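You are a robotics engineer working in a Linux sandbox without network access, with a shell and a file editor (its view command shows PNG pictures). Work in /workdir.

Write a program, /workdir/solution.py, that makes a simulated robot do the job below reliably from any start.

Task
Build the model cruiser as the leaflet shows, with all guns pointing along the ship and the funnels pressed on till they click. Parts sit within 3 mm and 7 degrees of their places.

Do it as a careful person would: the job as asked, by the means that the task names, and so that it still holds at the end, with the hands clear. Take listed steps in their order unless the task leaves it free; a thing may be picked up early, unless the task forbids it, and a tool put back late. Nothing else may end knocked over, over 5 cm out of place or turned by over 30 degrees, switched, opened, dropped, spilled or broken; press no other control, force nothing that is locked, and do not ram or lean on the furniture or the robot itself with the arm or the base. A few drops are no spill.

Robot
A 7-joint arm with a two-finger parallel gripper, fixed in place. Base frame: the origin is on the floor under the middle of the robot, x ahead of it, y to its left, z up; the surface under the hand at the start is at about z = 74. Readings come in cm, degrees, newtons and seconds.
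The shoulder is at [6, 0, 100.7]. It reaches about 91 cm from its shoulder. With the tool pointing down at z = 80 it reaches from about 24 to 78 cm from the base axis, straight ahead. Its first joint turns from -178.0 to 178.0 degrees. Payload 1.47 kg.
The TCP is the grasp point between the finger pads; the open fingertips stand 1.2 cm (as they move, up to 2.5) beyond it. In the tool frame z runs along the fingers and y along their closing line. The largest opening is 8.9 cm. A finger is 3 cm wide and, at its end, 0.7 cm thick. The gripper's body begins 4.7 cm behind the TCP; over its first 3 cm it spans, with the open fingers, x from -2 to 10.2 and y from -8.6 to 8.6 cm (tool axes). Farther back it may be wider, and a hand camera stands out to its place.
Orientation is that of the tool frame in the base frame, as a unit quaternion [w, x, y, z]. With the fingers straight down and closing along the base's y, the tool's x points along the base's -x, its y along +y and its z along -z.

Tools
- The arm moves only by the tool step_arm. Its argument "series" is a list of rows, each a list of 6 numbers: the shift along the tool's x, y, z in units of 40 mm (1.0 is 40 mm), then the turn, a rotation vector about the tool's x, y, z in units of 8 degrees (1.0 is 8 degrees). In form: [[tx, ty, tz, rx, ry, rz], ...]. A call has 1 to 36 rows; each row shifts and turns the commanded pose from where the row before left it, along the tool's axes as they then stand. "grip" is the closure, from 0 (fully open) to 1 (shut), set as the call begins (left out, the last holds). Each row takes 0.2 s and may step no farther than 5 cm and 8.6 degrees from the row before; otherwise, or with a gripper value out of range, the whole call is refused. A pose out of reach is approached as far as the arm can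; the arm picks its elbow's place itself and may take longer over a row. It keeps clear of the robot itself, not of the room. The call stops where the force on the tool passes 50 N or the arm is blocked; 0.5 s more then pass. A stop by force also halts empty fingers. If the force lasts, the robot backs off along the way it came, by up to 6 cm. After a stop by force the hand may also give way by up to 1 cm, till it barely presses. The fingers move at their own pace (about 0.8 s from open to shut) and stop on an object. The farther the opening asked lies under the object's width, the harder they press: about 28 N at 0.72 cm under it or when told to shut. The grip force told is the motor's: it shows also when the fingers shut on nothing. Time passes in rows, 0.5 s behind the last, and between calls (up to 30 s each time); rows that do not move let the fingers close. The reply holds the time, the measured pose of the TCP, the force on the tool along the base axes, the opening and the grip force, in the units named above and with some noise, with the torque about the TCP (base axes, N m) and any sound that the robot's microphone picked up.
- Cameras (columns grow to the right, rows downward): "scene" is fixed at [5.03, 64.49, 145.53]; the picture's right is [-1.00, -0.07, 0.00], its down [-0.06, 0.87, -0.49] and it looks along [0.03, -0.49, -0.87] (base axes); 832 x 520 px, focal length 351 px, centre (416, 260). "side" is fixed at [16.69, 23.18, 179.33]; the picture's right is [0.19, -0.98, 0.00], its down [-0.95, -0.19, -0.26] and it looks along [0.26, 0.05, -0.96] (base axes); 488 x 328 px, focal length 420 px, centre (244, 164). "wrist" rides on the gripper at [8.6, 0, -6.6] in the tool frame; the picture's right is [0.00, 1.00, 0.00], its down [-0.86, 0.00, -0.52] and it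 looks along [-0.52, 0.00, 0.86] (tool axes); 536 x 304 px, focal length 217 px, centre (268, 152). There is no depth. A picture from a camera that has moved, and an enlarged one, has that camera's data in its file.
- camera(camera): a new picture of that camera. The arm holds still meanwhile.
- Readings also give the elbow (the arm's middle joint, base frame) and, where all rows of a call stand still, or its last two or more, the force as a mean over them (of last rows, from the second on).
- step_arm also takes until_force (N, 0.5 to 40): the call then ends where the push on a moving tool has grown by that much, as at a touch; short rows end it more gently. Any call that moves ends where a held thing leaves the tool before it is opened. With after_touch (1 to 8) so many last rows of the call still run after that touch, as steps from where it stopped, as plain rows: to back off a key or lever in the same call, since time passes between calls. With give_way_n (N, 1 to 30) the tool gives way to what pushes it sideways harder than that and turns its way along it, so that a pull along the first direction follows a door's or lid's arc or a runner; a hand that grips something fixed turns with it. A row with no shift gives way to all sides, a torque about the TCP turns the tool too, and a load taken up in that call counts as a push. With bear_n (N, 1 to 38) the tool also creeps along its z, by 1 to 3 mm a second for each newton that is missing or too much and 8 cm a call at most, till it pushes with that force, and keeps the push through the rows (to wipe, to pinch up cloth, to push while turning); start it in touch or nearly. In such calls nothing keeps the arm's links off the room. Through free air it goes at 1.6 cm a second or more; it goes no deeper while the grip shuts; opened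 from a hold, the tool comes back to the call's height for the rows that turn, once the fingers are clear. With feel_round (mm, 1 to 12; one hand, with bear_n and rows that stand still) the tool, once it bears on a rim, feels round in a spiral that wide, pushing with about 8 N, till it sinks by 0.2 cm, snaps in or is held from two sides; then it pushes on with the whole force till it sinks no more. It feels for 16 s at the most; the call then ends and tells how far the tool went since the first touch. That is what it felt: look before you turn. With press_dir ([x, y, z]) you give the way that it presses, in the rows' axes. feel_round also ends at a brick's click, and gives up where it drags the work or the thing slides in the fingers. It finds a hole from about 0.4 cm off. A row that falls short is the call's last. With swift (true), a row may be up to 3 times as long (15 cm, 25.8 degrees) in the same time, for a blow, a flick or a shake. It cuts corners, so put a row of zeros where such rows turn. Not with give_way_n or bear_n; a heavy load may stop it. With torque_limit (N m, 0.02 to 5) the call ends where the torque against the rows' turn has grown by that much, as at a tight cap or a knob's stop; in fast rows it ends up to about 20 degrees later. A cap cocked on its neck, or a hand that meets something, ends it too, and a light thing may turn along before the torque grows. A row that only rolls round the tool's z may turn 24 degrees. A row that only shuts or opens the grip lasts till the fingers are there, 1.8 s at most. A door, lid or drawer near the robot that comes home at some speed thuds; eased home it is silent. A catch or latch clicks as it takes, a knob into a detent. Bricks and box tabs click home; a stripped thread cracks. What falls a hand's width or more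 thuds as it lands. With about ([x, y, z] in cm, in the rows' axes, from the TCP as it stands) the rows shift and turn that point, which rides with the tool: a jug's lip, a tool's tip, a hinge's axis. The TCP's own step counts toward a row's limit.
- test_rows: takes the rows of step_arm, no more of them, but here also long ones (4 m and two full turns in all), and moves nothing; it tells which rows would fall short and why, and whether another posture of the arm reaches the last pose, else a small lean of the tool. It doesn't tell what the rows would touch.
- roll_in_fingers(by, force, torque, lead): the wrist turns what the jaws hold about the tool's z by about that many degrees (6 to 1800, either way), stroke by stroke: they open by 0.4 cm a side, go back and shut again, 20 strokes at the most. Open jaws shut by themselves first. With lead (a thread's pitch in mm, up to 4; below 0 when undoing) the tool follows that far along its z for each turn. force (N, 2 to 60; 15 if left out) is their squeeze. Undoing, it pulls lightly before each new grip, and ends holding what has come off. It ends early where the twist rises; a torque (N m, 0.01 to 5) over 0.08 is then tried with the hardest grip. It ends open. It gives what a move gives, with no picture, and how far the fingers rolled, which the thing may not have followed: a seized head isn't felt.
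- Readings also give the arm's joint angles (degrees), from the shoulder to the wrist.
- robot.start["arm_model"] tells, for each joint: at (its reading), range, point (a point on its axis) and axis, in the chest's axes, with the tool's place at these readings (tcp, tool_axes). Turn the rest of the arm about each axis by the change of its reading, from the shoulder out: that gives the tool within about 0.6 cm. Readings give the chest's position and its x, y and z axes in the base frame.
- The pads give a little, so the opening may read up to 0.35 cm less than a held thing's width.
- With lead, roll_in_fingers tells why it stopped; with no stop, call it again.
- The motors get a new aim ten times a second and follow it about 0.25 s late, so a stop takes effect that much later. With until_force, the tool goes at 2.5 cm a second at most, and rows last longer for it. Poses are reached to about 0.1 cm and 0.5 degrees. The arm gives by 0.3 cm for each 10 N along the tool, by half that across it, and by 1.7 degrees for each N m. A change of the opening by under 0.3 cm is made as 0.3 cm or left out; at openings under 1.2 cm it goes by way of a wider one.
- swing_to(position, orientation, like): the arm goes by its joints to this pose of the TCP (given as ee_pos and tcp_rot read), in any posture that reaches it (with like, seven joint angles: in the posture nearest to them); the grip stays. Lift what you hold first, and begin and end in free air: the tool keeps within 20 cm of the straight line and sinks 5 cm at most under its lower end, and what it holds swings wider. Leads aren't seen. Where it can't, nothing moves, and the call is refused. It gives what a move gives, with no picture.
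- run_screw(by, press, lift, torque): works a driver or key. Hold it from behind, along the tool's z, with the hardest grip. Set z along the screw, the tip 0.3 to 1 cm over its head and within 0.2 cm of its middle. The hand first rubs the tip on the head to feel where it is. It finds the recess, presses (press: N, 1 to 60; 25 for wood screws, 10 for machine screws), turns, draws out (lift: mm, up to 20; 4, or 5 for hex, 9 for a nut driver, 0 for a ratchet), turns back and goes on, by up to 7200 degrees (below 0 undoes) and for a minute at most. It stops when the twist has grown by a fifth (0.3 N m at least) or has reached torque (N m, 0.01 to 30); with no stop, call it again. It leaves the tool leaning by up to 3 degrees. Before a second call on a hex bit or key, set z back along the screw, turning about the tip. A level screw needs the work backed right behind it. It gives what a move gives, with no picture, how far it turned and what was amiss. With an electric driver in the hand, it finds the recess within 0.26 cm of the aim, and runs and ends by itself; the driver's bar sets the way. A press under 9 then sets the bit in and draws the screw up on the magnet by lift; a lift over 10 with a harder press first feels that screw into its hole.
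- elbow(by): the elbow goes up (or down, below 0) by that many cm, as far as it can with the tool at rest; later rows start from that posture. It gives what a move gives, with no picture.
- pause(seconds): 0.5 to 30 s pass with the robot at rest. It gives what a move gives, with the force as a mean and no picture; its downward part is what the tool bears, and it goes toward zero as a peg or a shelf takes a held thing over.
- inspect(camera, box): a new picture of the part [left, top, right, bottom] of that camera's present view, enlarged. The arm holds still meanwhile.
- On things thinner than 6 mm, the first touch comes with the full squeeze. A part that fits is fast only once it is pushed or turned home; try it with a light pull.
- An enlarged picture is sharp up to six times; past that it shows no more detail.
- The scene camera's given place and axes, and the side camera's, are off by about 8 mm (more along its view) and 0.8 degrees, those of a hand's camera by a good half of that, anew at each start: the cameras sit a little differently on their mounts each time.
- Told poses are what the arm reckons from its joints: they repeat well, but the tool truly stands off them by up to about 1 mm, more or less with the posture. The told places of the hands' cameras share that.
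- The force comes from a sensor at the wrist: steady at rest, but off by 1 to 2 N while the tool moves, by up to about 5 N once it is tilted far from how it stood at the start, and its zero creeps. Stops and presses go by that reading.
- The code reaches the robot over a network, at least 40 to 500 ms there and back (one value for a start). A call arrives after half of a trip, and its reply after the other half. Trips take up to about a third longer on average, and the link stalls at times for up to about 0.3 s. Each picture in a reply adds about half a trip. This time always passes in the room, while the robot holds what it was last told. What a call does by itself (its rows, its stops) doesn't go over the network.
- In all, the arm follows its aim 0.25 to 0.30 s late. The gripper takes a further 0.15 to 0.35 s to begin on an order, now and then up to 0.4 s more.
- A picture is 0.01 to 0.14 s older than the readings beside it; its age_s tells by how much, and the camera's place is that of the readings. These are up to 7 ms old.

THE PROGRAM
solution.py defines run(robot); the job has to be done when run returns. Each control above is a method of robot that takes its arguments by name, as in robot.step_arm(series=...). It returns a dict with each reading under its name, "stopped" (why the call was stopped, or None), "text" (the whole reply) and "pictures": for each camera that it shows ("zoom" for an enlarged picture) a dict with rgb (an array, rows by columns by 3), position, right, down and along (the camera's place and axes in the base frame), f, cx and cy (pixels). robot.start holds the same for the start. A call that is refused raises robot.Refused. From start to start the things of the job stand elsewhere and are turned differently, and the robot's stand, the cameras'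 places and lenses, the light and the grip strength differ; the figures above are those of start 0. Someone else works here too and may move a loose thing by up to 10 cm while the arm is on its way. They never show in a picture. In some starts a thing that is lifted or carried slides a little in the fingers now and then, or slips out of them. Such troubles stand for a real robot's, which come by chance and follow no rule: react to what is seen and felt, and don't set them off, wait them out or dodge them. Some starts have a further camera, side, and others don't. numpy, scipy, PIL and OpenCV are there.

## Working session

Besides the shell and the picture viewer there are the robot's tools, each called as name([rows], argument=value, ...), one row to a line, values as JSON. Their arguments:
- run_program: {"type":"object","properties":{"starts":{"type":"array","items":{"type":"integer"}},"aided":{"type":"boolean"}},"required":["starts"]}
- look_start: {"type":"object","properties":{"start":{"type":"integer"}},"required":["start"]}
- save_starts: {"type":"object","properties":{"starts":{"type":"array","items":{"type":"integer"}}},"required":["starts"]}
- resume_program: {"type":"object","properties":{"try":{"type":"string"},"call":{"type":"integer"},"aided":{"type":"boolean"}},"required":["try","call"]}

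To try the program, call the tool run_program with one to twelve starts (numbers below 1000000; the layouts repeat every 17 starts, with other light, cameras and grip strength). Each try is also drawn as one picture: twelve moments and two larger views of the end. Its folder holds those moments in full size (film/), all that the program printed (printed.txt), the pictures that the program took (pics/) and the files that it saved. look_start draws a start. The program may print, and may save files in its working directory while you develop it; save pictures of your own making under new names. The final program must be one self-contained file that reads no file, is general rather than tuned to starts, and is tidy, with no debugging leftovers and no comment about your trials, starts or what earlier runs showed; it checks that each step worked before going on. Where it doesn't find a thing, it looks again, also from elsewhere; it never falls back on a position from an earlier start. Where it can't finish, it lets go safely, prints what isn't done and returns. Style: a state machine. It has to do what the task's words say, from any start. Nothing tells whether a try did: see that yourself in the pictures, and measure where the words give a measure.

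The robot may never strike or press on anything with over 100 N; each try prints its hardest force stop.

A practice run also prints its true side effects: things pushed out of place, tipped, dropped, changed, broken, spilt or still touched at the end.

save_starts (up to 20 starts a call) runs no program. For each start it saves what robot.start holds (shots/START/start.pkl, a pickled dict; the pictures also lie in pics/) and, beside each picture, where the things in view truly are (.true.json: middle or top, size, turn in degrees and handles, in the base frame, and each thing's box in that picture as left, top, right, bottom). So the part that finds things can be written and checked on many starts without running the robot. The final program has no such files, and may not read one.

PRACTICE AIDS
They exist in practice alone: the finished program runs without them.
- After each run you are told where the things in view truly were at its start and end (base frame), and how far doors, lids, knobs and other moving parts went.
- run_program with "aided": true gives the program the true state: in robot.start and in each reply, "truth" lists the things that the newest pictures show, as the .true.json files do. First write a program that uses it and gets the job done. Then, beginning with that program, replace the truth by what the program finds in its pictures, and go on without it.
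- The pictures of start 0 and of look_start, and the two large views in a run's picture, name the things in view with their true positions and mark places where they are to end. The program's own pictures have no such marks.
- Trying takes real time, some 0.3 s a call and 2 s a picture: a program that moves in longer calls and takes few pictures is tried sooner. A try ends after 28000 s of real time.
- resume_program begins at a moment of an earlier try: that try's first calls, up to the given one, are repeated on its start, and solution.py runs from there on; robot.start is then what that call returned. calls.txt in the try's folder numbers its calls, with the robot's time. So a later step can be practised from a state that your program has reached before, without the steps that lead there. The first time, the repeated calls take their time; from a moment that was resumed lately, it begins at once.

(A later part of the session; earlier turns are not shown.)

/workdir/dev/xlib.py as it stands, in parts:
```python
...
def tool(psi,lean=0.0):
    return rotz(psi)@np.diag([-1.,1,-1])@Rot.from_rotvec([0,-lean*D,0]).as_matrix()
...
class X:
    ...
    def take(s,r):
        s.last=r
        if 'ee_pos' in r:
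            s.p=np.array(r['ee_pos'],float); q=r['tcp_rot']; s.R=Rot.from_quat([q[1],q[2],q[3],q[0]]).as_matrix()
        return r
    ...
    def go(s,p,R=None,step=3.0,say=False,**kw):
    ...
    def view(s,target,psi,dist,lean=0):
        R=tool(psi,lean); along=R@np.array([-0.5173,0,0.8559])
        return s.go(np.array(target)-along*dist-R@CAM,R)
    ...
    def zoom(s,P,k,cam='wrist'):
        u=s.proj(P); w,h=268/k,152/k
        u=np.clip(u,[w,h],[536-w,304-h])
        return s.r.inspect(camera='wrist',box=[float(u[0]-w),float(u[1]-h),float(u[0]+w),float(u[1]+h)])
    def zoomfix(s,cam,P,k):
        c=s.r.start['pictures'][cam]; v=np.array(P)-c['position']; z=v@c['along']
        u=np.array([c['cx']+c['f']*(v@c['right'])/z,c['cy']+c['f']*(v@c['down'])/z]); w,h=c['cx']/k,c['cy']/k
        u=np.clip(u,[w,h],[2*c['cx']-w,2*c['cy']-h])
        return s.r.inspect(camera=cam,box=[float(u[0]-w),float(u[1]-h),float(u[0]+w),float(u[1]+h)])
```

run_program(starts=[0], aided=true)

```text
start 0: the program ran to its end; ended at 276 s after 157 calls; force stops 1, the hardest at 50 N; side effects: none; picture: runs/007_start0/film.png
truly, at the start (base frame, cm): cruiser hull middle [47.2, 46.6, 78.3], turned -45.0 degrees; small turret middle [23.2, 65.5, 74.7], turned -143.0 degrees; small turret middle [32.9, 24.4, 74.7], turned -87.0 degrees; small turret middle [73.5, 36.1, 74.7], turned -130.0 degrees; small turret middle [50.6, 5.7, 74.7], turned -49.0 degrees; twin turret middle [29.1, 52.1, 74.8], turned 128.0 degrees; lifeboat middle [15.1, 45.4, 74.7], turned 131.0 degrees; twin turret middle [63.3, 18.4, 74.8], turned 140.0 degrees; lifeboat middle [57.6, 6.8, 74.7], turned 34.0 degrees; deckhouse middle [37.4, 35.0, 75.4], turned -31.0 degrees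; bridge middle [19.7, 61.0, 75.0], turned -136.0 degrees; wheelhouse middle [24.3, 35.0, 74.9], turned 135.0 degrees; mast middle [50.8, 20.2, 80.5], turned -44.0 degrees; lookout tub middle [66.3, 12.1, 74.6], turned 41.0 degrees; mast middle [54.2, 23.7, 80.5], turned -44.0 degrees; lookout tub middle [40.7, 64.9, 74.6], turned -130.0 degrees
truly, at the end (base frame, cm): cruiser hull middle [47.2, 46.6, 78.3], turned -45.0 degrees; small turret middle [23.6, 65.8, 74.7], turned -141.0 degrees; small turret middle [35.3, 28.5, 74.9], turned -80.0 degrees; small turret middle [73.5, 36.1, 74.7], turned -130.0 degrees; small turret middle [50.6, 5.7, 74.7], turned -49.0 degrees; twin turret middle [29.1, 52.1, 74.8], turned 128.0 degrees; lifeboat middle [15.0, 45.4, 74.7], turned 131.0 degrees; twin turret middle [63.3, 18.4, 74.8], turned 140.0 degrees; lifeboat middle [57.6, 6.8, 74.7], turned 34.0 degrees; deckhouse middle [37.5, 35.0, 75.4], turned -31.0 degrees; bridge middle [19.6, 61.1, 75.0], turned -136.0 degrees; wheelhouse middle [24.3, 35.1, 74.9], turned 135.0 degrees; mast middle [50.7, 20.2, 80.5], turned -59.0 degrees; lookout tub middle [66.2, 12.2, 74.6], turned 20.0 degrees; mast middle [54.1, 23.6, 80.5], turned -44.0 degrees; lookout tub middle [40.7, 64.9, 74.6], turned -130.0 degrees
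5] err [0.04 0.01 0.02] ang 0.15 [100.3, 20.1, -21.1, 129.9, 13.8, 31.8, -62.5] [0.1, -0.1, 1.6] 1.57
real 44.2106511592865 101.5
go [19.7  61.   76.75] err [0.07 0.07 0.27] ang 0.39 [93.1, 45.8, -20.4, 86.7, 18.9, 50.8, -67.7] [0.2, -0.8, 3.3] 4.91
bridge 3.48 27.7 [0.6, -1.2, 3.9] [19.81, 61.06, 77.1]
go [ 14.  50. 126.] err [ 0.04 -0.08  0.04] ang 0.36 [154.4, -49.4, -77.6, 133.8, 116.0, 66.0, -164.0] [0.2, -0.6, 0.6] 3.48
go [19.7  61.   76.75] err [-0.02  0.08  0.35] ang 0.23 [94.3, 45.9, -21.9, 87.0, 20.2, 50.8, -68.3] [-0.3, -1.4, 5.6] 3.48
real 37.45797896385193 132.9
go [19.68 61.07 98.  ] err [ 0.08 -0.1  -0.42] ang 0.36 [93.8, 33.5, -24.4, 72.1, 13.4, 77.2, -63.9] [0.4, 0.0, 0.0] 4.89
go [24.3  35.   76.75] err [-0.06  0.09 -0.02] ang 0.00 [101.7, 12.0, -37.2, 144.1, 16.2, 27.3, 5.4] [0.3, -0.3, 0.1] 3.48
wheelhouse 2.13 27.2 [0.5, 0.1, 0.3] [24.23, 35.09, 76.76]
go [ 14.  50. 126.] err [ 0.1   0.04 -0.01] ang 0.29 [98.7, -6.5, -35.6, 137.9, 138.8, 100.2, -141.9] [0.4, -0.3, 0.6] 2.13
go [24.3  35.   76.75] err [-0.01  0.03  0.01] ang 0.16 [61.1, 9.3, 1.2, 144.6, -0.1, 26.1, 17.1] [0.3, 0.2, 0.8] 2.13
real 43.513402700424194 167.9
go [66.3  12.1  76.75] err [-0.1  -0.04  0.03] ang 0.00 [29.0, 44.3, -22.1, 90.4, 20.2, 49.4, -51.2] [0.5, 0.0, 0.5] 3.48
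lookout tub 2.16 27.8 [0.3, 0.0, 0.0] [66.28, 12.08, 76.77]
go [ 14.  50. 126.] err [-0.04 -0.05 -0.12] ang 0.30 [85.6, -5.8, -22.8, 138.3, 139.8, 101.4, -141.7] [0.1, 0.0, 0.8] 2.13
go [66.3  12.1  76.75] err [-0.11  0.03  0.  ] ang 0.10 [29.4, 44.4, -22.5, 90.5, 20.6, 49.3, -51.8] [0.5, 0.1, 1.8] 2.13
real 43.84173607826233 205.1
go [37.4 35.  77. ] err [0.   0.   0.08] ang 0.00 [54.4, 19.4, -6.2, 128.5, 4.0, 32.4, -103.8] [0.4, 0.2, 0.2] 5.32
deckhouse 3.89 27.4 [0.1, 0.2, 0.1] [37.38, 35.0, 77.06]
go [ 14.  50. 126.] err [ 0.08 -0.04  0.1 ] ang 0.47 [83.5, -5.8, -20.7, 138.2, 140.2, 101.4, -141.5] [0.1, -0.4, 0.5] 3.89
go [37.4 35.  77. ] err [-0.02  0.03  0.07] ang 0.20 [56.5, 19.5, -8.2, 128.6, 5.1, 32.2, -104.5] [-0.4, 0.1, 1.9] 3.89
real 46.19151973724365 240.1
go [50.8 20.2 84. ] err [0.02 0.06 0.07] ang 0.00 [44.4, 14.9, -20.7, 121.6, 7.3, 44.8, -27.0] [0.0, 0.2, 0.0] 2.08
mast 0.68 27.5 [0.1, 0.3, 0.1] [50.82, 20.26, 84.07]
go [ 14.  50. 126.] err [ 0.06 -0.06 -0.03] ang 0.23 [90.9, -5.9, -28.1, 138.1, 139.2, 101.3, -141.4] [-0.3, 0.0, 0.5] 0.68
go [50.8 20.2 84. ] err [0.   0.   0.18] ang 0.16 [45.3, 14.9, -21.7, 121.6, 7.6, 45.0, -27.4] [0.1, 0.1, 3.0] 0.68
real 34.39470434188843 274.1
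```

```bash
cd /workdir; cat runs/007_start0/printed.txt | cut -c1-170; ls runs/007_start0/pics/*zoom.png | wc -l
```

```text
go [32.85 25.45 76.75] err [-0.06 -0.01 -0.06] ang 0.00 [83.3, 7.3, -38.1, 149.8, 10.4, 24.8, -56.8] [0.1, 0.4, 0.1] 3.32
small turret 1.65 16.9 [0.0, -0.2, 0.0] [32.8, 25.45, 76.71]
stopped stopped in row 5: the held thing left the tool; the commanded pose is now the measured one
go [32.85 25.45 98.  ] err [-0.01 -0.13 -8.33] ang 0.34 [80.0, -17.2, -35.9, 143.7, -12.7, 51.0, -39.4] [-0.1, -0.1, 0.0] 1.11
go [ 14.  50. 126.] err [0.06 0.01 0.05] ang 0.31 [157.0, -57.6, -76.7, 132.9, 112.9, 58.7, -167.0] [-0.1, 0.0, 0.8] 1.11
go [32.85 25.45 77.75] err [0.48 0.25 0.54] ang 0.80 [81.2, 4.1, -37.2, 149.2, 4.8, 26.9, -53.1] [2.3, -1.6, 13.3] 1.19
stopped stopped in row 2: the force on the tool passed its limit at 50 N (the readings are from after the stop); the commanded pose is now the measured one
go [32.85 25.45 76.75] err [-0.37 -0.32 -0.25] ang 0.70 [85.0, 7.1, -39.8, 150.5, 11.0, 24.4, -57.4] [-0.6, 0.9, 3.0] 1.08
real 26.65816354751587 33.3
go [64.53 17.37 76.75] err [-0.04 -0.03 -0.06] ang 0.19 [47.6, 49.7, -39.9, 90.4, 37.2, 53.8, -144.8] [0.1, -0.2, 0.2] 4.35
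twin turret 2.16 0.1 [0.3, -0.3, 0.2] [64.48, 17.35, 76.71]
go [ 14.  50. 126.] err [0.11 0.06 0.07] ang 0.25 [155.6, -53.1, -77.2, 133.3, 114.8, 62.5, -165.2] [-0.1, -0.6, 0.8] 2.16
go [64.53 17.37 98.  ] err [0.12 0.29 0.03] ang 0.50 [49.4, 37.1, -49.2, 75.2, 28.0, 80.0, -139.1] [0.3, 0.4, -0.1] 2.16
go [64.53 17.37 76.75] err [-0.05  0.01  0.04] ang 0.00 [48.3, 49.8, -40.9, 90.7, 38.3, 54.0, -145.8] [0.3, -0.1, 0.3] 2.16
real 28.843329668045044 69.2
go [15.1  45.4  76.75] err [-0.05 -0.09  0.01] ang 0.00 [100.6, 20.2, -21.3, 129.9, 13.9, 32.2, -62.4] [0.2, -0.2, 0.0] 2.97
lifeboat 1.57 20.3 [0.3, -0.1, 0.2] [15.03, 45.31, 76.77]
go [ 14.  50. 126.] err [ 0.04 -0.13  0.07] ang 0.38 [158.3, -62.1, -76.0, 132.7, 111.0, 54.9, -168.3] [0.0, -0.1, 0.7] 1.57
go [15.1  45.4  76.75] err [0.04 0.01 0.02] ang 0.15 [100.3, 20.1, -21.1, 129.9, 13.8, 31.8, -62.5] [0.1, -0.1, 1.6] 1.57
real 44.2106511592865 101.5
go [19.7  61.   76.75] err [0.07 0.07 0.27] ang 0.39 [93.1, 45.8, -20.4, 86.7, 18.9, 50.8, -67.7] [0.2, -0.8, 3.3] 4.91
bridge 3.48 27.7 [0.6, -1.2, 3.9] [19.81, 61.06, 77.1]
go [ 14.  50. 126.] err [ 0.04 -0.08  0.04] ang 0.36 [154.4, -49.4, -77.6, 133.8, 116.0, 66.0, -164.0] [0.2, -0.6, 0.6] 3.48
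go [19.7  61.   76.75] err [-0.02  0.08  0.35] ang 0.23 [94.3, 45.9, -21.9, 87.0, 20.2, 50.8, -68.3] [-0.3, -1.4, 5.6] 3.48
real 37.45797896385193 132.9
go [19.68 61.07 98.  ] err [ 0.08 -0.1  -0.42] ang 0.36 [93.8, 33.5, -24.4, 72.1, 13.4, 77.2, -63.9] [0.4, 0.0, 0.0] 4.89
go [24.3  35.   76.75] err [-0.06  0.09 -0.02] ang 0.00 [101.7, 12.0, -37.2, 144.1, 16.2, 27.3, 5.4] [0.3, -0.3, 0.1] 3.48
wheelhouse 2.13 27.2 [0.5, 0.1, 0.3] [24.23, 35.09, 76.76]
go [ 14.  50. 126.] err [ 0.1   0.04 -0.01] ang 0.29 [98.7, -6.5, -35.6, 137.9, 138.8, 100.2, -141.9] [0.4, -0.3, 0.6] 2.13
go [24.3  35.   76.75] err [-0.01  0.03  0.01] ang 0.16 [61.1, 9.3, 1.2, 144.6, -0.1, 26.1, 17.1] [0.3, 0.2, 0.8] 2.13
real 43.513402700424194 167.9
go [66.3  12.1  76.75] err [-0.1  -0.04  0.03] ang 0.00 [29.0, 44.3, -22.1, 90.4, 20.2, 49.4, -51.2] [0.5, 0.0, 0.5] 3.48
lookout tub 2.16 27.8 [0.3, 0.0, 0.0] [66.28, 12.08, 76.77]
go [ 14.  50. 126.] err [-0.04 -0.05 -0.12] ang 0.30 [85.6, -5.8, -22.8, 138.3, 139.8, 101.4, -141.7] [0.1, 0.0, 0.8] 2.13
go [66.3  12.1  76.75] err [-0.11  0.03  0.  ] ang 0.10 [29.4, 44.4, -22.5, 90.5, 20.6, 49.3, -51.8] [0.5, 0.1, 1.8] 2.13
real 43.84173607826233 205.1
go [37.4 35.  77. ] err [0.   0.   0.08] ang 0.00 [54.4, 19.4, -6.2, 128.5, 4.0, 32.4, -103.8] [0.4, 0.2, 0.2] 5.32
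deckhouse 3.89 27.4 [0.1, 0.2, 0.1] [37.38, 35.0, 77.06]
go [ 14.  50. 126.] err [ 0.08 -0.04  0.1 ] ang 0.47 [83.5, -5.8, -20.7, 138.2, 140.2, 101.4, -141.5] [0.1, -0.4, 0.5] 3.89
go [37.4 35.  77. ] err [-0.02  0.03  0.07] ang 0.20 [56.5, 19.5, -8.2, 128.6, 5.1, 32.2, -104.5] [-0.4, 0.1, 1.9] 3.89
real 46.19151973724365 240.1
go [50.8 20.2 84. ] err [0.02 0.06 0.07] ang 0.00 [44.4, 14.9, -20.7, 121.6, 7.3, 44.8, -27.0] [0.0, 0.2, 0.0] 2.08
mast 0.68 27.5 [0.1, 0.3, 0.1] [50.82, 20.26, 84.07]
go [ 14.  50. 126.] err [ 0.06 -0.06 -0.03] ang 0.23 [90.9, -5.9, -28.1, 138.1, 139.2, 101.3, -141.4] [-0.3, 0.0, 0.5] 0.68
go [50.8 20.2 84. ] err [0.   0.   0.18] ang 0.16 [45.3, 14.9, -21.7, 121.6, 7.6, 45.0, -27.4] [0.1, 0.1, 3.0] 0.68
real 34.39470434188843 274.1
42
```

```bash
cd /workdir; python3 - <<'EOF'
import cv2,numpy as np,glob,json
fs=sorted(glob.glob('runs/007_start0/pics/*zoom.png'))
ims=[cv2.imread(f) for f in fs]
W=[i for i in ims if i.shape[0]==304]; S=[i for i in ims if i.shape[0]==520]
g=lambda i:(255*(i/255.)**0.7).astype('u1')
sel=[W[i] for i in (0,1,3,7,10,13,16,19,22)]
cv2.imwrite('v/m.png',np.vstack([np.hstack([g(i) for i in sel[k:k+3]]) for k in (0,3,6)]))
sel=[S[i][60:460,216:616] for i in (4,6,8,10,5,7,9,11)]
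top=np.vstack([np.hstack([g(i) for i in sel[k:k+4]]) for k in (0,4)])
b=np.hstack([g(cv2.resize(S[i],(400,250),interpolation=cv2.INTER_AREA)) for i in (12,14,15,16)])
cv2.imwrite('v/m2.png',np.vstack([top,b]))
EOF
```

```text
(no output)
```

View /workdir/v/m.png

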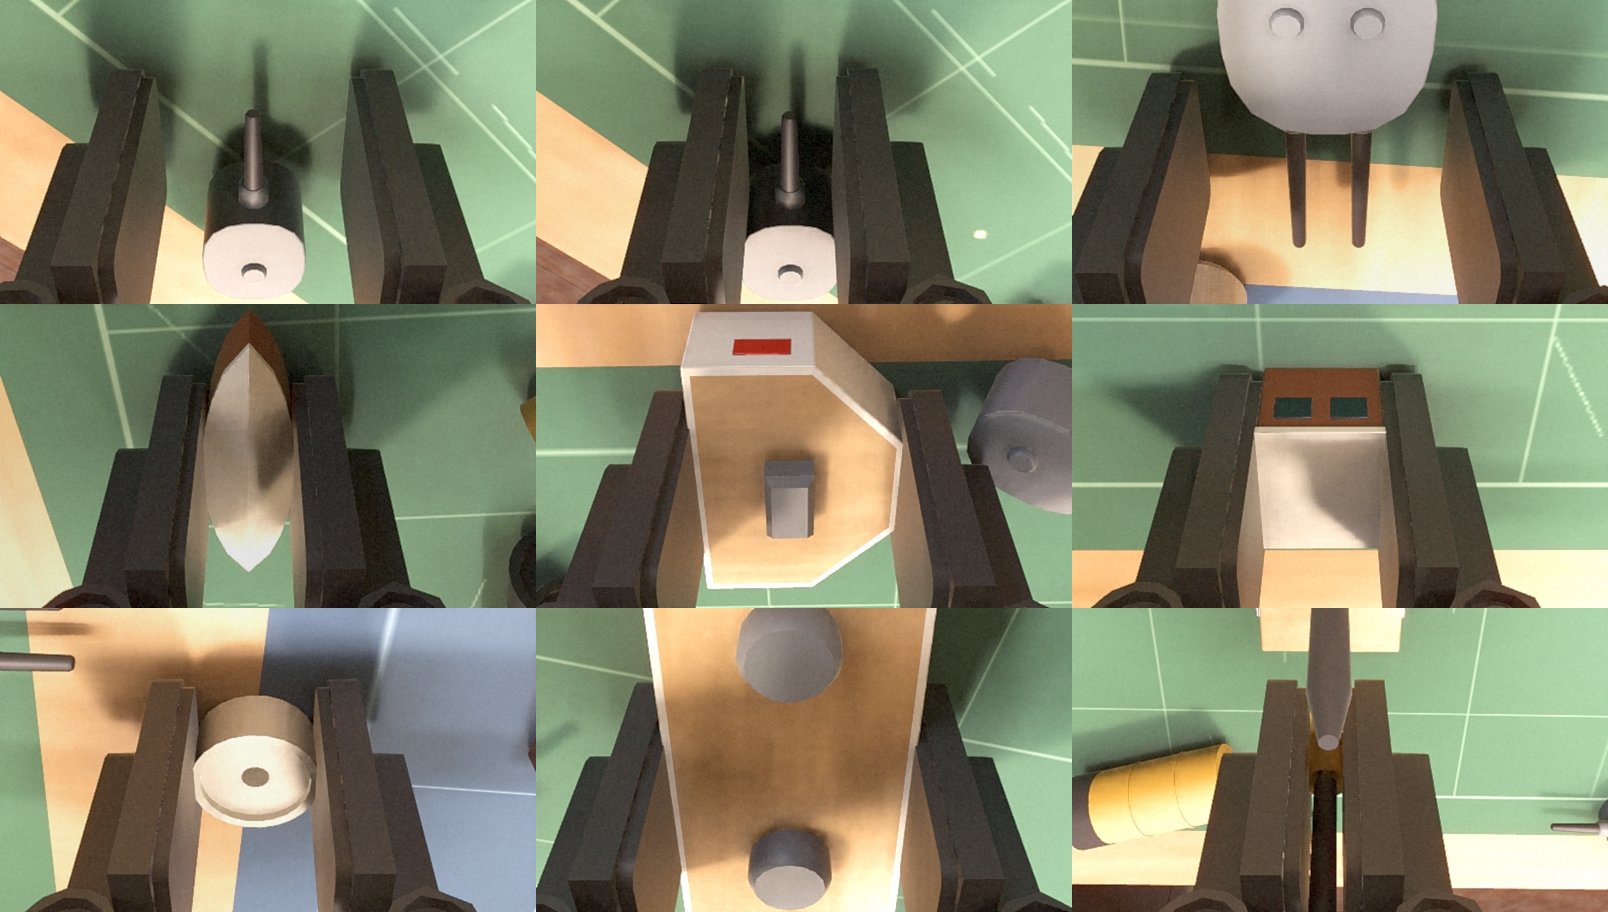

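View /workdir/v/m2.png

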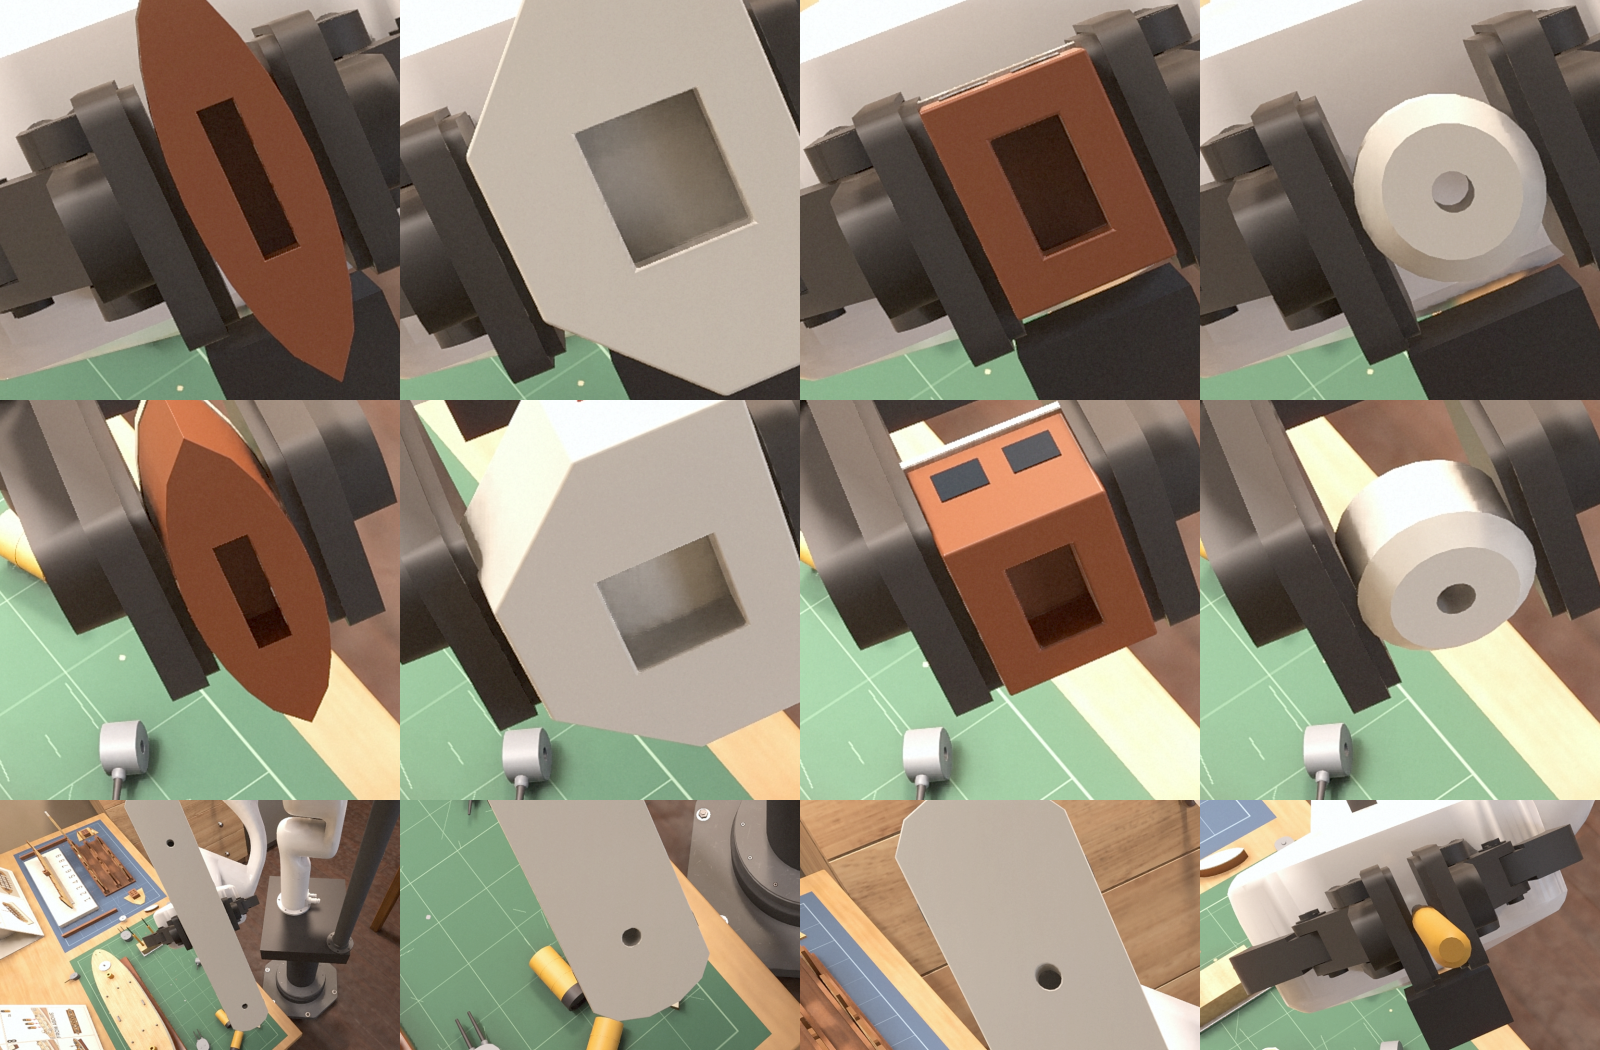

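```bash
cd /workdir
cat > dev/geom.py <<'EOF'
# ---------------------------------------------------------------- geometry

DEG = math.pi / 180
UP = np.array([0.0, 0.0, 1.0])


def unit(v):
    v = np.asarray(v, float)
    return v / (np.linalg.norm(v, axis=-1, keepdims=True) + 1e-12)


def turn(axis, degrees):
    return Rotation.from_rotvec(unit(axis) * degrees * DEG).as_matrix()


def pose(position=(0, 0, 0), rotation=None):
    T = np.eye(4)
    T[:3, 3] = position
    if rotation is not None:
        T[:3, :3] = rotation
    return T


def flat(x, y, z, yaw=0.0):
    return pose((x, y, z), turn(UP, yaw))


def inv(T):
    return pose(-T[:3, :3].T @ T[:3, 3], T[:3, :3].T)


def apply(T, points):
    return np.asarray(points, float) @ T[:3, :3].T + T[:3, 3]


def shifted(T, by):
    return pose(T[:3, 3] + by, T[:3, :3])


def nudge(six):
    """The pose for a shift (cm) and a rotation vector (degrees)."""
    return pose(six[:3], Rotation.from_rotvec(np.asarray(six[3:]) * DEG).as_matrix())


def six_of(T):
    return np.r_[T[:3, 3], Rotation.from_matrix(T[:3, :3]).as_rotvec() / DEG]


def heading(v):
    return math.atan2(v[1], v[0]) / DEG


def angle(a, b):
    return math.acos(float(np.clip(unit(a) @ unit(b), -1, 1))) / DEG


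def wrap(degrees):
    return (degrees + 180.0) % 360.0 - 180.0


def circle(r, n=24):
    a = np.arange(n) * 2 * math.pi / n
    return np.c_[r * np.cos(a), r * np.sin(a)]


def rectangle(a, b):
    return np.array([(a, -b), (a, b), (-a, b), (-a, -b)], float)


def mirrored(half):
    """A closed outline from its half with y >= 0, given from +x to -x."""
    return np.array(list(half) + [(x, -y) for x, y in half[::-1] if y > 0], float)


class Solid:
    """A convex body made of outlines stacked along z, with its edges and face planes."""

    def __init__(self, layers, place=None, paint=None, seen=True):
        rings = np.array([np.c_[xy, np.full(len(xy), z)] for xy, z in layers])
        after = np.roll(rings, -1, axis=1)
        side = unit(np.cross(after[1:] - rings[:-1], rings[1:] - after[:-1]))
        cap = np.broadcast_to(UP, (1,) + side.shape[1:])
        level = np.concatenate([-cap, side, cap])
        edges = [np.stack([rings, after, level[:-1], level[1:]], 2),
                 np.stack([rings[:-1], rings[1:], side, np.roll(side, 1, axis=1)], 2)]
        edges = np.concatenate([e.reshape(-1, 4, 3) for e in edges])
        normals = np.concatenate([side.reshape(-1, 3), [-UP, UP]])
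        place = np.eye(4) if place is None else place
        self.edges = edges @ place[:3, :3].T
        self.edges[:, :2] += place[:3, 3]
        self.corners = apply(place, rings.reshape(-1, 3))
        self.normals = normals @ place[:3, :3].T
        self.offsets = (self.corners @ self.normals.T).max(0)
        self.low, self.high = self.corners.min(0), self.corners.max(0)
        self.paint, self.seen = paint, seen

    def gap(self, points):
        """A lower bound of the distance to each point, below 0 inside."""
        return (points @ self.normals.T - self.offsets).max(1)

    def hides(self, eye, points):
        ray = eye - points
        near, far = (self.low - 0.01 - points) / (ray + 1e-9), (self.high + 0.01 - points) / (ray + 1e-9)
        maybe = np.minimum(near, far).max(1).clip(0) < np.maximum(near, far).min(1).clip(None, 1)
        if maybe.any():
            rate = ray[maybe] @ self.normals.T + 1e-9
            t = (self.offsets - 0.012 - points[maybe] @ self.normals.T) / rate
            maybe[maybe] = np.where(rate < 0, t, 0).max(1).clip(0) < np.where(rate > 0, t, 1).min(1).clip(None, 1)
        return maybe


def prism(outline, low, high, place=None, paint=None, seen=True):
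    return Solid([(outline, low), (outline, high)], place, paint, seen)


def lathe(profile, place=None, paint=None, n=24, seen=True):
    return Solid([(circle(r, n), z) for r, z in profile], place, paint, seen)


def box(low, high, paint=None, seen=False):
    (x0, y0, z0), (x1, y1, z1) = np.minimum(low, high), np.maximum(low, high)
    return prism(np.array([(x1, y0), (x1, y1), (x0, y1), (x0, y0)]), z0, z1, None, paint, seen)


def mark(outline, z, place=None, facing=1):
    """The edges of a figure that is drawn on a face."""
    ring = np.c_[outline, np.full(len(outline), z)]
    normal = np.broadcast_to(facing * UP, ring.shape)
    edges = np.stack([ring, np.roll(ring, -1, axis=0), normal, normal], 1)
    if place is not None:
        edges = edges @ place[:3, :3].T
        edges[:, :2] += place[:3, 3]
    return edges


class Shape:
    """Solids and marks, with points along the edges that a camera can see."""

    def __init__(self, solids, marks=(), spacing=0.12, counts=None):
        self.solids = solids
        self.corners = np.concatenate([s.corners for s in solids])
        self.low, self.high = self.corners.min(0), self.corners.max(0)
        edges = np.concatenate([s.edges for s in solids if s.seen] + list(marks) + [np.zeros((0, 4, 3))])
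        run = edges[:, 1] - edges[:, 0]
        self.counts = np.ceil(np.linalg.norm(run, axis=1) / spacing).astype(int) if counts is None else counts
        index = np.repeat(np.arange(len(edges)), self.counts)
        share = (np.arange(len(index)) - (np.cumsum(self.counts) - self.counts)[index] + 0.5) / self.counts[index]
        self.points = edges[index, 0] + run[index] * share[:, None]
        self.tangents = unit(run[index])
        self.lengths = np.linalg.norm(run[index], axis=1) / self.counts[index]
        self.faces = edges[index, 2:]
        bend = (self.faces[:, 0] * self.faces[:, 1]).sum(1)
        self.sharp = (bend < 0.6) | (bend > 0.999999)

    def hides(self, eye, points):
        hidden = np.zeros(len(points), bool)
        for solid in self.solids:
            hidden |= solid.hides(eye, points)
        return hidden

    def visible(self, eye):
        """Indices of the edge points in sight from eye (in the shape's frame)."""
        front = np.einsum('nkj,nj->nk', self.faces, eye - self.points) > 0
        index = np.flatnonzero((front[:, 0] ^ front[:, 1]) | (front.all(1) & self.sharp))
        return index[~self.hides(eye, self.points[index])]

    def gap(self, points, within=2.0):
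        """The least distance to the points, as far as it is under within."""
        least = within
        points = points[((points > self.low - within) & (points < self.high + within)).all(1)]
        for solid in self.solids if len(points) else ():
            near = points[((points > solid.low - least) & (points < solid.high + least)).all(1)] \
                if least > 0 else points[((points > solid.low) & (points < solid.high)).all(1)]
            if len(near):
                least = min(least, solid.gap(near).min())
        return least
EOF
cat > dev/head.py <<'EOF'
import itertools
import math

import cv2
import numpy as np
from scipy import ndimage
from scipy.spatial.transform import Rotation

EOF
cat > dev/off.py <<'EOF'
# offline helpers
import json,glob,sys,pickle
def _load(*names):
    for n in names: exec(compile(open(f'/workdir/dev/{n}.py').read(),n,'exec'),globals())
_load('head','geom')
np.set_printoptions(precision=3,suppress=True,linewidth=170)
def pic(f):
    c=json.load(open(f[:-3]+'json')); c={k:(np.array(v) if isinstance(v,list) else v) for k,v in c.items()}
    c['rgb']=cv2.imread(f)[:,:,::-1].copy(); c['file']=f; return c
def ortho(R):
    u,_,v=np.linalg.svd(R); return u@v
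def campose(c): return pose(c['position'],ortho(np.c_[c['right'],c['down'],c['along']]))
def rect(c,T,mount,xr,yr,s=40,grid=1.0,gamma=0.7):
    a,b=np.meshgrid(np.arange(xr[0],xr[1],1/s),np.arange(yr[1],yr[0],-1/s))
    P=apply(inv(campose(c)@mount)@T,np.stack([a,b,0*a],-1))
    u=c['cx']+c['f']*P[...,0]/P[...,2]-.5; v=c['cy']+c['f']*P[...,1]/P[...,2]-.5
    o=cv2.remap(c['rgb'][:,:,::-1].copy(),u.astype('f4'),v.astype('f4'),cv2.INTER_CUBIC)
    o=(255*(o/255.)**gamma).astype('u1')
    if grid:
        for x in np.arange(np.ceil(xr[0]/grid),xr[1]/grid)*grid:
            for y in np.arange(np.ceil(yr[0]/grid),yr[1]/grid)*grid:
                cv2.circle(o,(int(round((x-xr[0])*s)),int(round((yr[1]-y)*s))),1,(0,0,255) if x*y==0 else (255,0,0),-1)
    return o
EOF
cat > /tmp/t.py <<'EOF'
exec(open('/workdir/dev/off.py').read())
from scipy.optimize import least_squares
fs=sorted(glob.glob('runs/005_start0/pics/*zoom.png')); C=[pic(f) for f in fs]
# hand-read points in the rotated montage: (name, montage x, y)
obs=[('disc0',270,223),('sock0',270,125),('pL0',210,48),('pM0',271,33),('pR0',332,48),
('sock0',806,277),('pL0',738,170),('pM0',807,151),('pR0',875,170),('rL',745,32),('rR',870,32),
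('rL',1275,152),('rR',1413,152),('pL1',1286,16),('pM1',1345,9),('pR1',1405,17),
('pL1',207,436),('pM1',273,427),('pR1',339,437),('sock1',273,336),
('pL1',735,581),('pM1',809,569),('pR1',883,581),('sock1',809,464),('disc1',809,387),('disc1',1347,520),('b1L',1335,415),('b1R',1359,415),('stern',1347,387),
('disc0',311,727),('sock0',419,694),('pL0',477,674),('bow',113,787),('b0L',170,759),('b0R',177,775),
('disc0',624,764),('sock0',754,728),('pL0',851,701),('pM0',909,730),('pR0',928,774),('rL',1011,680),
('pL0',1196,730),('pM0',1238,765),('pR0',1228,820),('rL',1387,705),('rR',1466,783),('pL1',1550,679),
('rL',122,1040),('rR',157,1135),('pL1',315,1008),('pM1',362,1039),('pR1',393,1083),('sock1',470,997),
('pL1',684,1032),('pM1',715,1068),('pR1',723,1121),('sock1',839,1022),('disc1',947,1019),
('sock1',1179,1053),('disc1',1310,1049),('b1L',1443,1037),('b1R',1458,1050)]
O=[(n,1+(y//304)*3+x//536,536-(x%536)-.5,304-(y%304)-.5) for n,x,y in obs]
names=sorted({o[0] for o in O if sum(p[0]==o[0] for p in O)>1}); O2=[o for o in O if o[0] in names]
H=flat(47.2,46.6,0,-45)
def res(p):
    M=nudge(p[:6]); out=[]
    for n,k,u,v in O2:
        P=apply(inv(campose(C[k])@M)@H,p[6:].reshape(-1,3)[names.index(n)]); c=C[k]
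        out+=[c['cx']+c['f']*P[0]/P[2]-u,c['cy']+c['f']*P[1]/P[2]-v]
    return np.r_[out,p[:6]/0.5]
r=least_squares(res,np.r_[np.zeros(6),np.tile([0,0,81.],len(names))])
print(r.x[:6],r.fun.std())
for n,P in zip(names,r.x[6:].reshape(-1,3)): print(n,P)
M=nudge(r.x[:6])
T=H@pose((0,0,81.0))
rows=[rect(C[k],T,M,(x0,x0+7.5),(-5.5,5.5),30) for k,x0 in zip(range(7),(-26.25,-18.75,-11.25,-3.75,3.75,11.25,18.75))]
cv2.imwrite('v/m.png',np.hstack(rows))
EOF
python3 /tmp/t.py
```

```text
[ 0.142  0.171  0.133 -0.232  0.401 -0.09 ] 0.4884260079956938
b1L [23.304  0.627 81.426]
b1R [23.291 -0.598 81.453]
disc0 [-17.537   0.245  82.141]
disc1 [17.678  0.035 82.146]
pL0 [-7.932  3.47  81.72 ]
pL1 [ 8.1    3.37  81.692]
pM0 [-6.965  0.164 81.728]
pM1 [ 8.592  0.097 81.696]
pR0 [-7.949 -3.095 81.727]
pR1 [ 8.07  -3.177 81.667]
rL [ 0.076  3.53  81.548]
rR [ 0.058 -3.258 81.504]
sock0 [-13.035   0.223  82.791]
sock1 [13.216  0.078 82.742]
```

View /workdir/v/m.png

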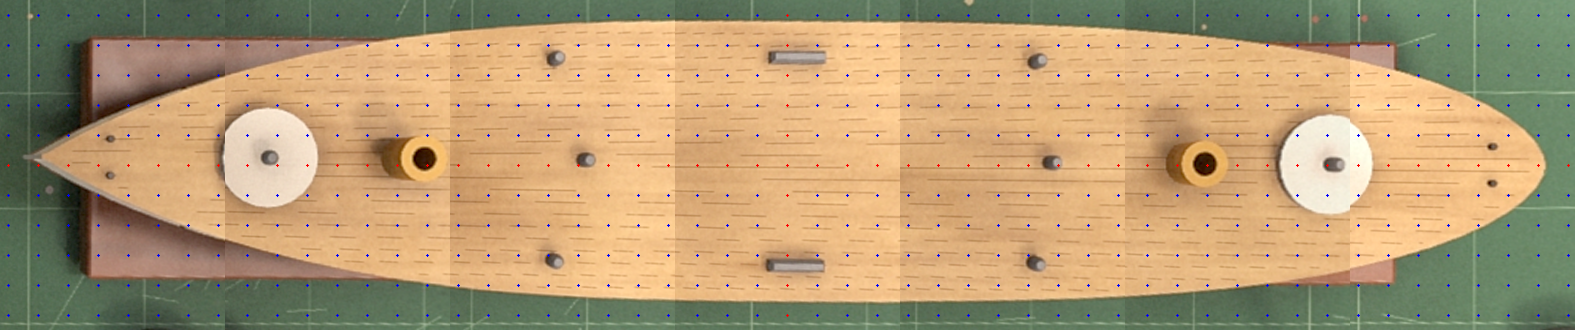

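```bash
cd /workdir; cat > dev/e1.py <<'EOF'
def run(robot):
    x=X(robot)
    c=robot.start['pictures']['scene']['position']
    H=np.array([47.15,46.7,0]); ax=np.array([0.7071,-0.7071,0]); n=np.array([0.7071,0.7071,0])
    x.go([45,20,108],tool(-30))
    def shot(name,p,psi,d,k,lean=0,hop=None):
        if hop: 
            x.go([x.p[0],x.p[1],hop]); x.go([p[0]*.9,p[1]*.9,hop],tool(psi,0))
        x.view(p,psi,d,lean); r=x.zoom(p,k); x.log.append(name)
    x.go([45,30,105],tool(-45))
    for psi,lean in ((-45,-5),(-135,0),(-225,0),(10,25)):
        x.go([42,42,102],tool(psi if psi<0 else -90)); x.go([42,42,102],tool(psi))
        for a in (-15.5,-7.7,0,8.2,15.5):
            shot('hull',H+ax*a+[0,0,81.5],psi,19,2.4,lean)
    x.go([40,40,102],tool(-30))
    P={'small':[32.9,24.4,74.7],'wheel':[24.3,35,74.9],'boat':[15.1,45.4,74.7],'funnel':[23.6,43.2,75],'twin':[29.1,52.1,74.8],'bridge':[19.7,61,75],'tub':[57.6,6.8,74.7]}
    P['tub']=[66.3,12.1,74.6]; P['funnel']=[39.9,17.0,75]
    for k,p in P.items():
        kk={'twin':3.2,'tub':6,'wheel':5}.get(k,4.2)
        az=np.degrees(np.arctan2(p[1],p[0]-6))
        shot(k,p,az-160,20,kk,-28,97); shot(k,p,az-80,20,kk,-10); shot(k,p,az-40,22,kk,32)
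    # fingers against the deck
    x.go([x.p[0],x.p[1],100]); x.go([44,44,92],tool(-135))
    for g in (0,0.5,0.8):
        r=x.take(robot.step_arm(series=[[0]*6]*5,grip=g)); print(r['gripper_width'])
        for s in (-1,1): x.zoom(x.p+x.R@[0,s*(r['gripper_width']/2+.5),0.3],3); x.log.append('finger')
    for nm,p,a,off,w in (('small',[32.9,24.4],-87,1.05,1.9),('twin',[29.1,52.1],128,1.6,3.0)):
        g=np.array([p[0]+off*np.cos(a*D),p[1]+off*np.sin(a*D),76.75]); psi=a%180-180
        x.go([x.p[0],x.p[1],95]); x.go([g[0],g[1],95],tool(psi),grip=1-(w+1.4)/8.88)
        x.go(g+[0,0,2]); x.go(g,step=1)
        r=x.take(robot.step_arm(series=[[0]*6]*5,grip=min(1,1-(w-0.8)/8.88))); print(nm,r['gripper_width'],r['gripper_force'])
        x.zoom(g-[0,0,2],3);x.log.append('held')
        x.go([g[0],g[1],98])
        q=np.array([14,50,126.]); v=c-q; az=np.degrees(np.arctan2(v[1],v[0])); el=np.degrees(np.arctan2(v[2],np.hypot(v[0],v[1])))
        x.go([20,46,108],tool(az-180,-20))
        x.go(q,tool(az-180,-90-el+4))
        x.zoomfix('scene',x.p+x.R[:,2]*2.5,4);x.log.append('under')
        x.go([20,46,108],tool(az-180,-20))
        x.go([g[0],g[1],98],tool(psi))
        x.go(g+[0,0,1]); x.go(g,step=1)
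        x.take(robot.step_arm(series=[[0]*6]*3,grip=1-(w+1.4)/8.88))
    x.go([x.p[0],x.p[1],98])
    print(len(x.log))
EOF
cat dev/xlib.py dev/e1.py > solution.py
cat > dev/vis.py <<'EOF'
# ---------------------------------------------------------------- seeing

class View:
    """A picture, with the camera's pose as the robot tells it."""

    def __init__(self, picture, opening=None):
        u, _, v = np.linalg.svd(np.c_[picture['right'], picture['down'], picture['along']])
        self.told = pose(picture['position'], u @ v)
        self.f = float(picture['f'])
        self.centre = np.array([picture['cx'], picture['cy']], float) - 0.5
        self.image = cv2.GaussianBlur(np.asarray(picture['rgb'], np.float32), (0, 0), 0.7)
        self.size = np.array(self.image.shape[1::-1])
        self.opening = opening

    def pixels(self, points):
        """Where points of the camera's frame show."""
        return self.centre + self.f * points[..., :2] / np.maximum(points[..., 2:], 0.5)

    def holds(self, pixels, margin=2.0):
        return ((pixels >= margin) & (pixels <= self.size - 1 - margin)).all(-1)

    def colours(self, pixels):
        pixels = np.asarray(pixels, np.float32)
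        grid = pixels.reshape(len(pixels), -1, 2)
        found = cv2.remap(self.image, grid, None, cv2.INTER_LINEAR, borderMode=cv2.BORDER_REPLICATE)
        return found.reshape(pixels.shape[:-1] + (3,))

    def edges_across(self, pixels, normals, reach, keep=3):
        """The offsets and the strengths (0 to 1) of the clearest edges along each normal."""
        steps = np.arange(-reach - 2, reach + 3)
        sideways = normals[:, ::-1] * (1, -1)
        grid = (pixels[:, None, None] + steps[:, None, None] * normals[:, None, None]
                + np.array([-2.0, 0.0, 2.0])[:, None] * sideways[:, None, None])
        profile = self.colours(grid).mean(2)
        slope = np.linalg.norm(profile[:, 2:] - profile[:, :-2], axis=2)
        left, middle, right = slope[:, :-2], slope[:, 1:-1], slope[:, 2:]
        contrast = middle / (5.0 + 0.07 * profile[:, 2:-2].mean(2))
        contrast[(middle < left) | (middle <= right)] = 0
        places = steps[2:-2] + (0.5 * (left - right) / np.minimum(left - 2 * middle + right, -1e-6)).clip(-1, 1)
        best = np.argsort(-contrast, axis=1)[:, :keep]
        contrast = np.take_along_axis(contrast, best, 1)
        return np.take_along_axis(places, best, 1), contrast ** 3 / (1 + contrast ** 3)


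class Sighting:
    """A shape in a view: its pose in the camera's frame, and what may hide it (shapes with such poses)."""

    def __init__(self, view, shape, place, blockers=()):
        self.view, self.shape, self.place, self.blockers = view, shape, place, blockers

    def in_sight(self, index):
        points = apply(self.place, self.shape.points[index])
        keep = self.view.holds(self.view.pixels(points), 3) & (points[:, 2] > 2)
        for shape, place in self.blockers:
            back = inv(place)
            if keep.any():
                keep[keep] = ~shape.hides(back[:3, 3], apply(back, points[keep]))
        return index[keep]

    def pixels(self, index):
        return self.view.pixels(apply(self.place, self.shape.points[index]))

    def samples(self):
        """The edge points in sight: indices, pixels, normals, lengths (px) and pixels per cm."""
        index = self.in_sight(self.shape.visible(inv(self.place)[:3, 3]))
        points = apply(self.place, self.shape.points[index])
        pixels = self.view.pixels(points)
        run = (self.view.pixels(points + 0.01 * self.shape.tangents[index] @ self.place[:3, :3].T) - pixels) / 0.01
        lengths = np.linalg.norm(run, axis=1) * self.shape.lengths[index]
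        return index, pixels, unit(run)[:, ::-1] * (1, -1), lengths, self.view.f / points[:, 2]


class Fit:
    """Values that bring the edges of shapes onto those in the pictures.

    model(values) gives the sightings; spread is how far each value is expected to lie from 0;
    reaches are the distances (cm) within which edges are looked for, round by round.
    """

    def __init__(self, model, spread, reaches, start=None):
        self.spread = np.asarray(spread, float)
        self.values = np.zeros(len(spread)) if start is None else np.array(start, float)
        self.error = self.spread.copy()
        self.match = self.length = 0.0
        for reach in reaches:
            self.improve(model, reach)

    def improve(self, model, reach):
        sightings = model(self.values)
        moved = [model(self.values + 1e-3 * e) for e in np.eye(len(self.values))]
        rows = []
        for k, sighting in enumerate(sightings):
            index, pixels, normals, lengths, scale = sighting.samples()
            if len(index):
                slopes = np.stack([((m[k].pixels(index) - pixels) * normals).sum(1) / 1e-3 for m in moved], 1)
                span = int(np.clip(reach * np.median(scale), 3, 60))
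                offsets, strengths = sighting.view.edges_across(pixels, normals, span, 3 if span < 12 else 5)
                pad = ((0, 0), (0, 5 - offsets.shape[1]))
                rows.append((slopes, np.pad(offsets, pad), np.pad(strengths, pad), lengths, scale,
                             np.full(len(index), span), np.full(len(index), k)))
        if not rows:
            self.match = self.length = 0.0
            return
        slopes, offsets, strengths, lengths, scale, span, owner = map(np.concatenate, zip(*rows))
        noise = np.hypot(0.6, 0.012 * scale)
        step = np.zeros(len(self.values))
        for share in (0.6, 0.6, 0.5, 0.4, 0.3, 0.3, 0.2, 0.2):
            width = np.maximum(share * span, noise)
            left = offsets - (slopes @ step)[:, None]
            odds = strengths * np.exp(-0.5 * (left / width[:, None]) ** 2)
            odds /= odds.sum(1, keepdims=True) + 0.25
            weight = lengths / (15.0 * noise * width)
            normal = (slopes * (weight * odds.sum(1))[:, None]).T @ slopes + np.diag(self.spread ** -2)
            pull = slopes.T @ (weight * (odds * offsets).sum(1)) - self.values / self.spread ** 2
            step = np.linalg.solve(normal, pull)
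        self.values = self.values + step
        self.error = np.sqrt(np.diag(np.linalg.inv(normal)))
        left = offsets - (slopes @ step)[:, None]
        found = (strengths * np.exp(-0.5 * (left / (1.6 * noise[:, None])) ** 2)).max(1)
        self.length = float((lengths / scale).sum())
        self.match = float((found * lengths / scale).sum() / self.length)
        self.matches = [float(np.average(found[owner == k], weights=lengths[owner == k])) if (owner == k).any()
                        else 0.0 for k in range(len(sightings))]
EOF
cat >> dev/off.py <<'EOF'
_load('vis')
def draw(s,k=1,crop=True,gamma=0.7):
    im=(255*(s.view.image[:,:,::-1].clip(0,255)/255.)**gamma).astype('u1'); im=cv2.resize(im,None,fx=k,fy=k,interpolation=cv2.INTER_CUBIC)
    i,px,*_=s.samples()
    for u,v in (px+.5)*k-.5: 
        if 0<=int(round(v))<im.shape[0] and 0<=int(round(u))<im.shape[1]: cv2.circle(im,(int(round(u*8)),int(round(v*8))),5,(255,0,255),-1,cv2.LINE_AA,3)
    return im
def sheet(ims,cols,name='m'):
    h=max(i.shape[0] for i in ims); w=max(i.shape[1] for i in ims)
    ims=[np.pad(i,((0,h-i.shape[0]),(0,w-i.shape[1]),(0,0))) for i in ims]
    while len(ims)%cols: ims.append(np.zeros_like(ims[0]))
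    cv2.imwrite(f'/workdir/v/{name}.png',np.vstack([np.hstack(ims[i:i+cols]) for i in range(0,len(ims),cols)]))
def zooms(run): return [pic(f) for f in sorted(glob.glob(f'/workdir/runs/{run}*/pics/*zoom.png'))]
EOF
```

```text
(no output)
```

run_program(starts=[0])

```text
start 0: the program ran to its end; ended at 234 s after 149 calls; force stops 0; side effects: none; picture: runs/008_start0/film.png
truly, at the start (base frame, cm): cruiser hull middle [47.2, 46.6, 78.3], turned -45.0 degrees; small turret middle [23.2, 65.5, 74.7], turned -143.0 degrees; small turret middle [32.9, 24.4, 74.7], turned -87.0 degrees; small turret middle [73.5, 36.1, 74.7], turned -130.0 degrees; small turret middle [50.6, 5.7, 74.7], turned -49.0 degrees; twin turret middle [29.1, 52.1, 74.8], turned 128.0 degrees; lifeboat middle [15.1, 45.4, 74.7], turned 131.0 degrees; twin turret middle [63.3, 18.4, 74.8], turned 140.0 degrees; lifeboat middle [57.6, 6.8, 74.7], turned 34.0 degrees; deckhouse middle [37.4, 35.0, 75.4], turned -31.0 degrees; bridge middle [19.7, 61.0, 75.0], turned -136.0 degrees; wheelhouse middle [24.3, 35.0, 74.9], turned 135.0 degrees; mast middle [50.8, 20.2, 80.5], turned -44.0 degrees; lookout tub middle [66.3, 12.1, 74.6], turned 41.0 degrees; mast middle [54.2, 23.7, 80.5], turned -44.0 degrees; lookout tub middle [40.7, 64.9, 74.6], turned -130.0 degrees
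truly, at the end (base frame, cm): cruiser hull middle [47.2, 46.7, 78.3], turned -45.0 degrees; small turret middle [23.2, 65.5, 74.7], turned -143.0 degrees; small turret middle [32.9, 24.6, 74.7], turned -87.0 degrees; small turret middle [73.5, 36.1, 74.7], turned -130.0 degrees; small turret middle [50.6, 5.7, 74.7], turned -49.0 degrees; twin turret middle [29.2, 52.1, 74.8], turned 128.0 degrees; lifeboat middle [15.1, 45.4, 74.7], turned 131.0 degrees; twin turret middle [63.3, 18.4, 74.8], turned 140.0 degrees; lifeboat middle [57.6, 6.8, 74.7], turned 34.0 degrees; deckhouse middle [37.4, 35.0, 75.4], turned -31.0 degrees; bridge middle [19.7, 61.0, 75.0], turned -136.0 degrees; wheelhouse middle [24.3, 35.0, 74.9], turned 135.0 degrees; mast middle [50.8, 20.2, 80.5], turned -44.0 degrees; lookout tub middle [66.3, 12.1, 74.6], turned 41.0 degrees; mast middle [54.2, 23.7, 80.5], turned -44.0 degrees; lookout tub middle [40.7, 64.9, 74.6], turned -130.0 degrees
go [59.67 10.89 97.  ] err [-2.949e+01  2.798e+01  1.000e-02] ang 109.14 [152.3, -92.0, -61.8, 136.6, -86.8, 90.4, -175.5] [0.6, 0.0, 0.1] 8.88
go [63.4  10.33 84.71] err [-33.24  28.56  12.32] ang 111.99 [152.3, -91.9, -61.8, 136.5, -86.8, 90.4, -175.4] [0.4, 0.1, 0.1] 8.88
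go [44. 44. 92.] err [ 0.31  0.03 -0.05] ang 0.51 [175.5, -62.2, -92.8, 88.8, -62.3, 88.0, 38.6] [0.3, -0.3, 0.1] 8.88
8.88
4.43
1.76
go [44.3  44.02 95.  ] err [ 0.01 -0.02 -2.93] ang 0.04 [175.5, -62.2, -92.7, 88.7, -62.3, 88.1, 38.5] [0.1, -0.1, 0.0] 1.76
small 1.89 27.5
go [28.11 53.36 76.75] err [0.05 0.08 0.5 ] ang 0.85 [74.1, 35.1, -7.4, 102.4, 5.7, 42.1, -64.0] [-1.8, -3.1, 7.3] 4.4
twin 3.0 27.3
go [28.11 53.36 98.  ] err [ 0.02  0.01 -0.38] ang 0.69 [74.2, 21.0, -8.3, 88.3, 3.1, 71.0, -62.4] [0.3, -0.1, 0.3] 3.0
go [28.11 53.36 76.75] err [0.07 0.1  0.45] ang 0.72 [74.7, 35.5, -8.1, 101.9, 7.0, 42.8, -65.1] [-3.2, -3.7, 7.0] 3.0
go [28.13 53.43 98.  ] err [ 0.16  0.15 -0.36] ang 0.62 [72.9, 21.5, -6.9, 87.5, 2.8, 71.3, -62.4] [0.2, -0.3, 0.0] 4.4
51
```

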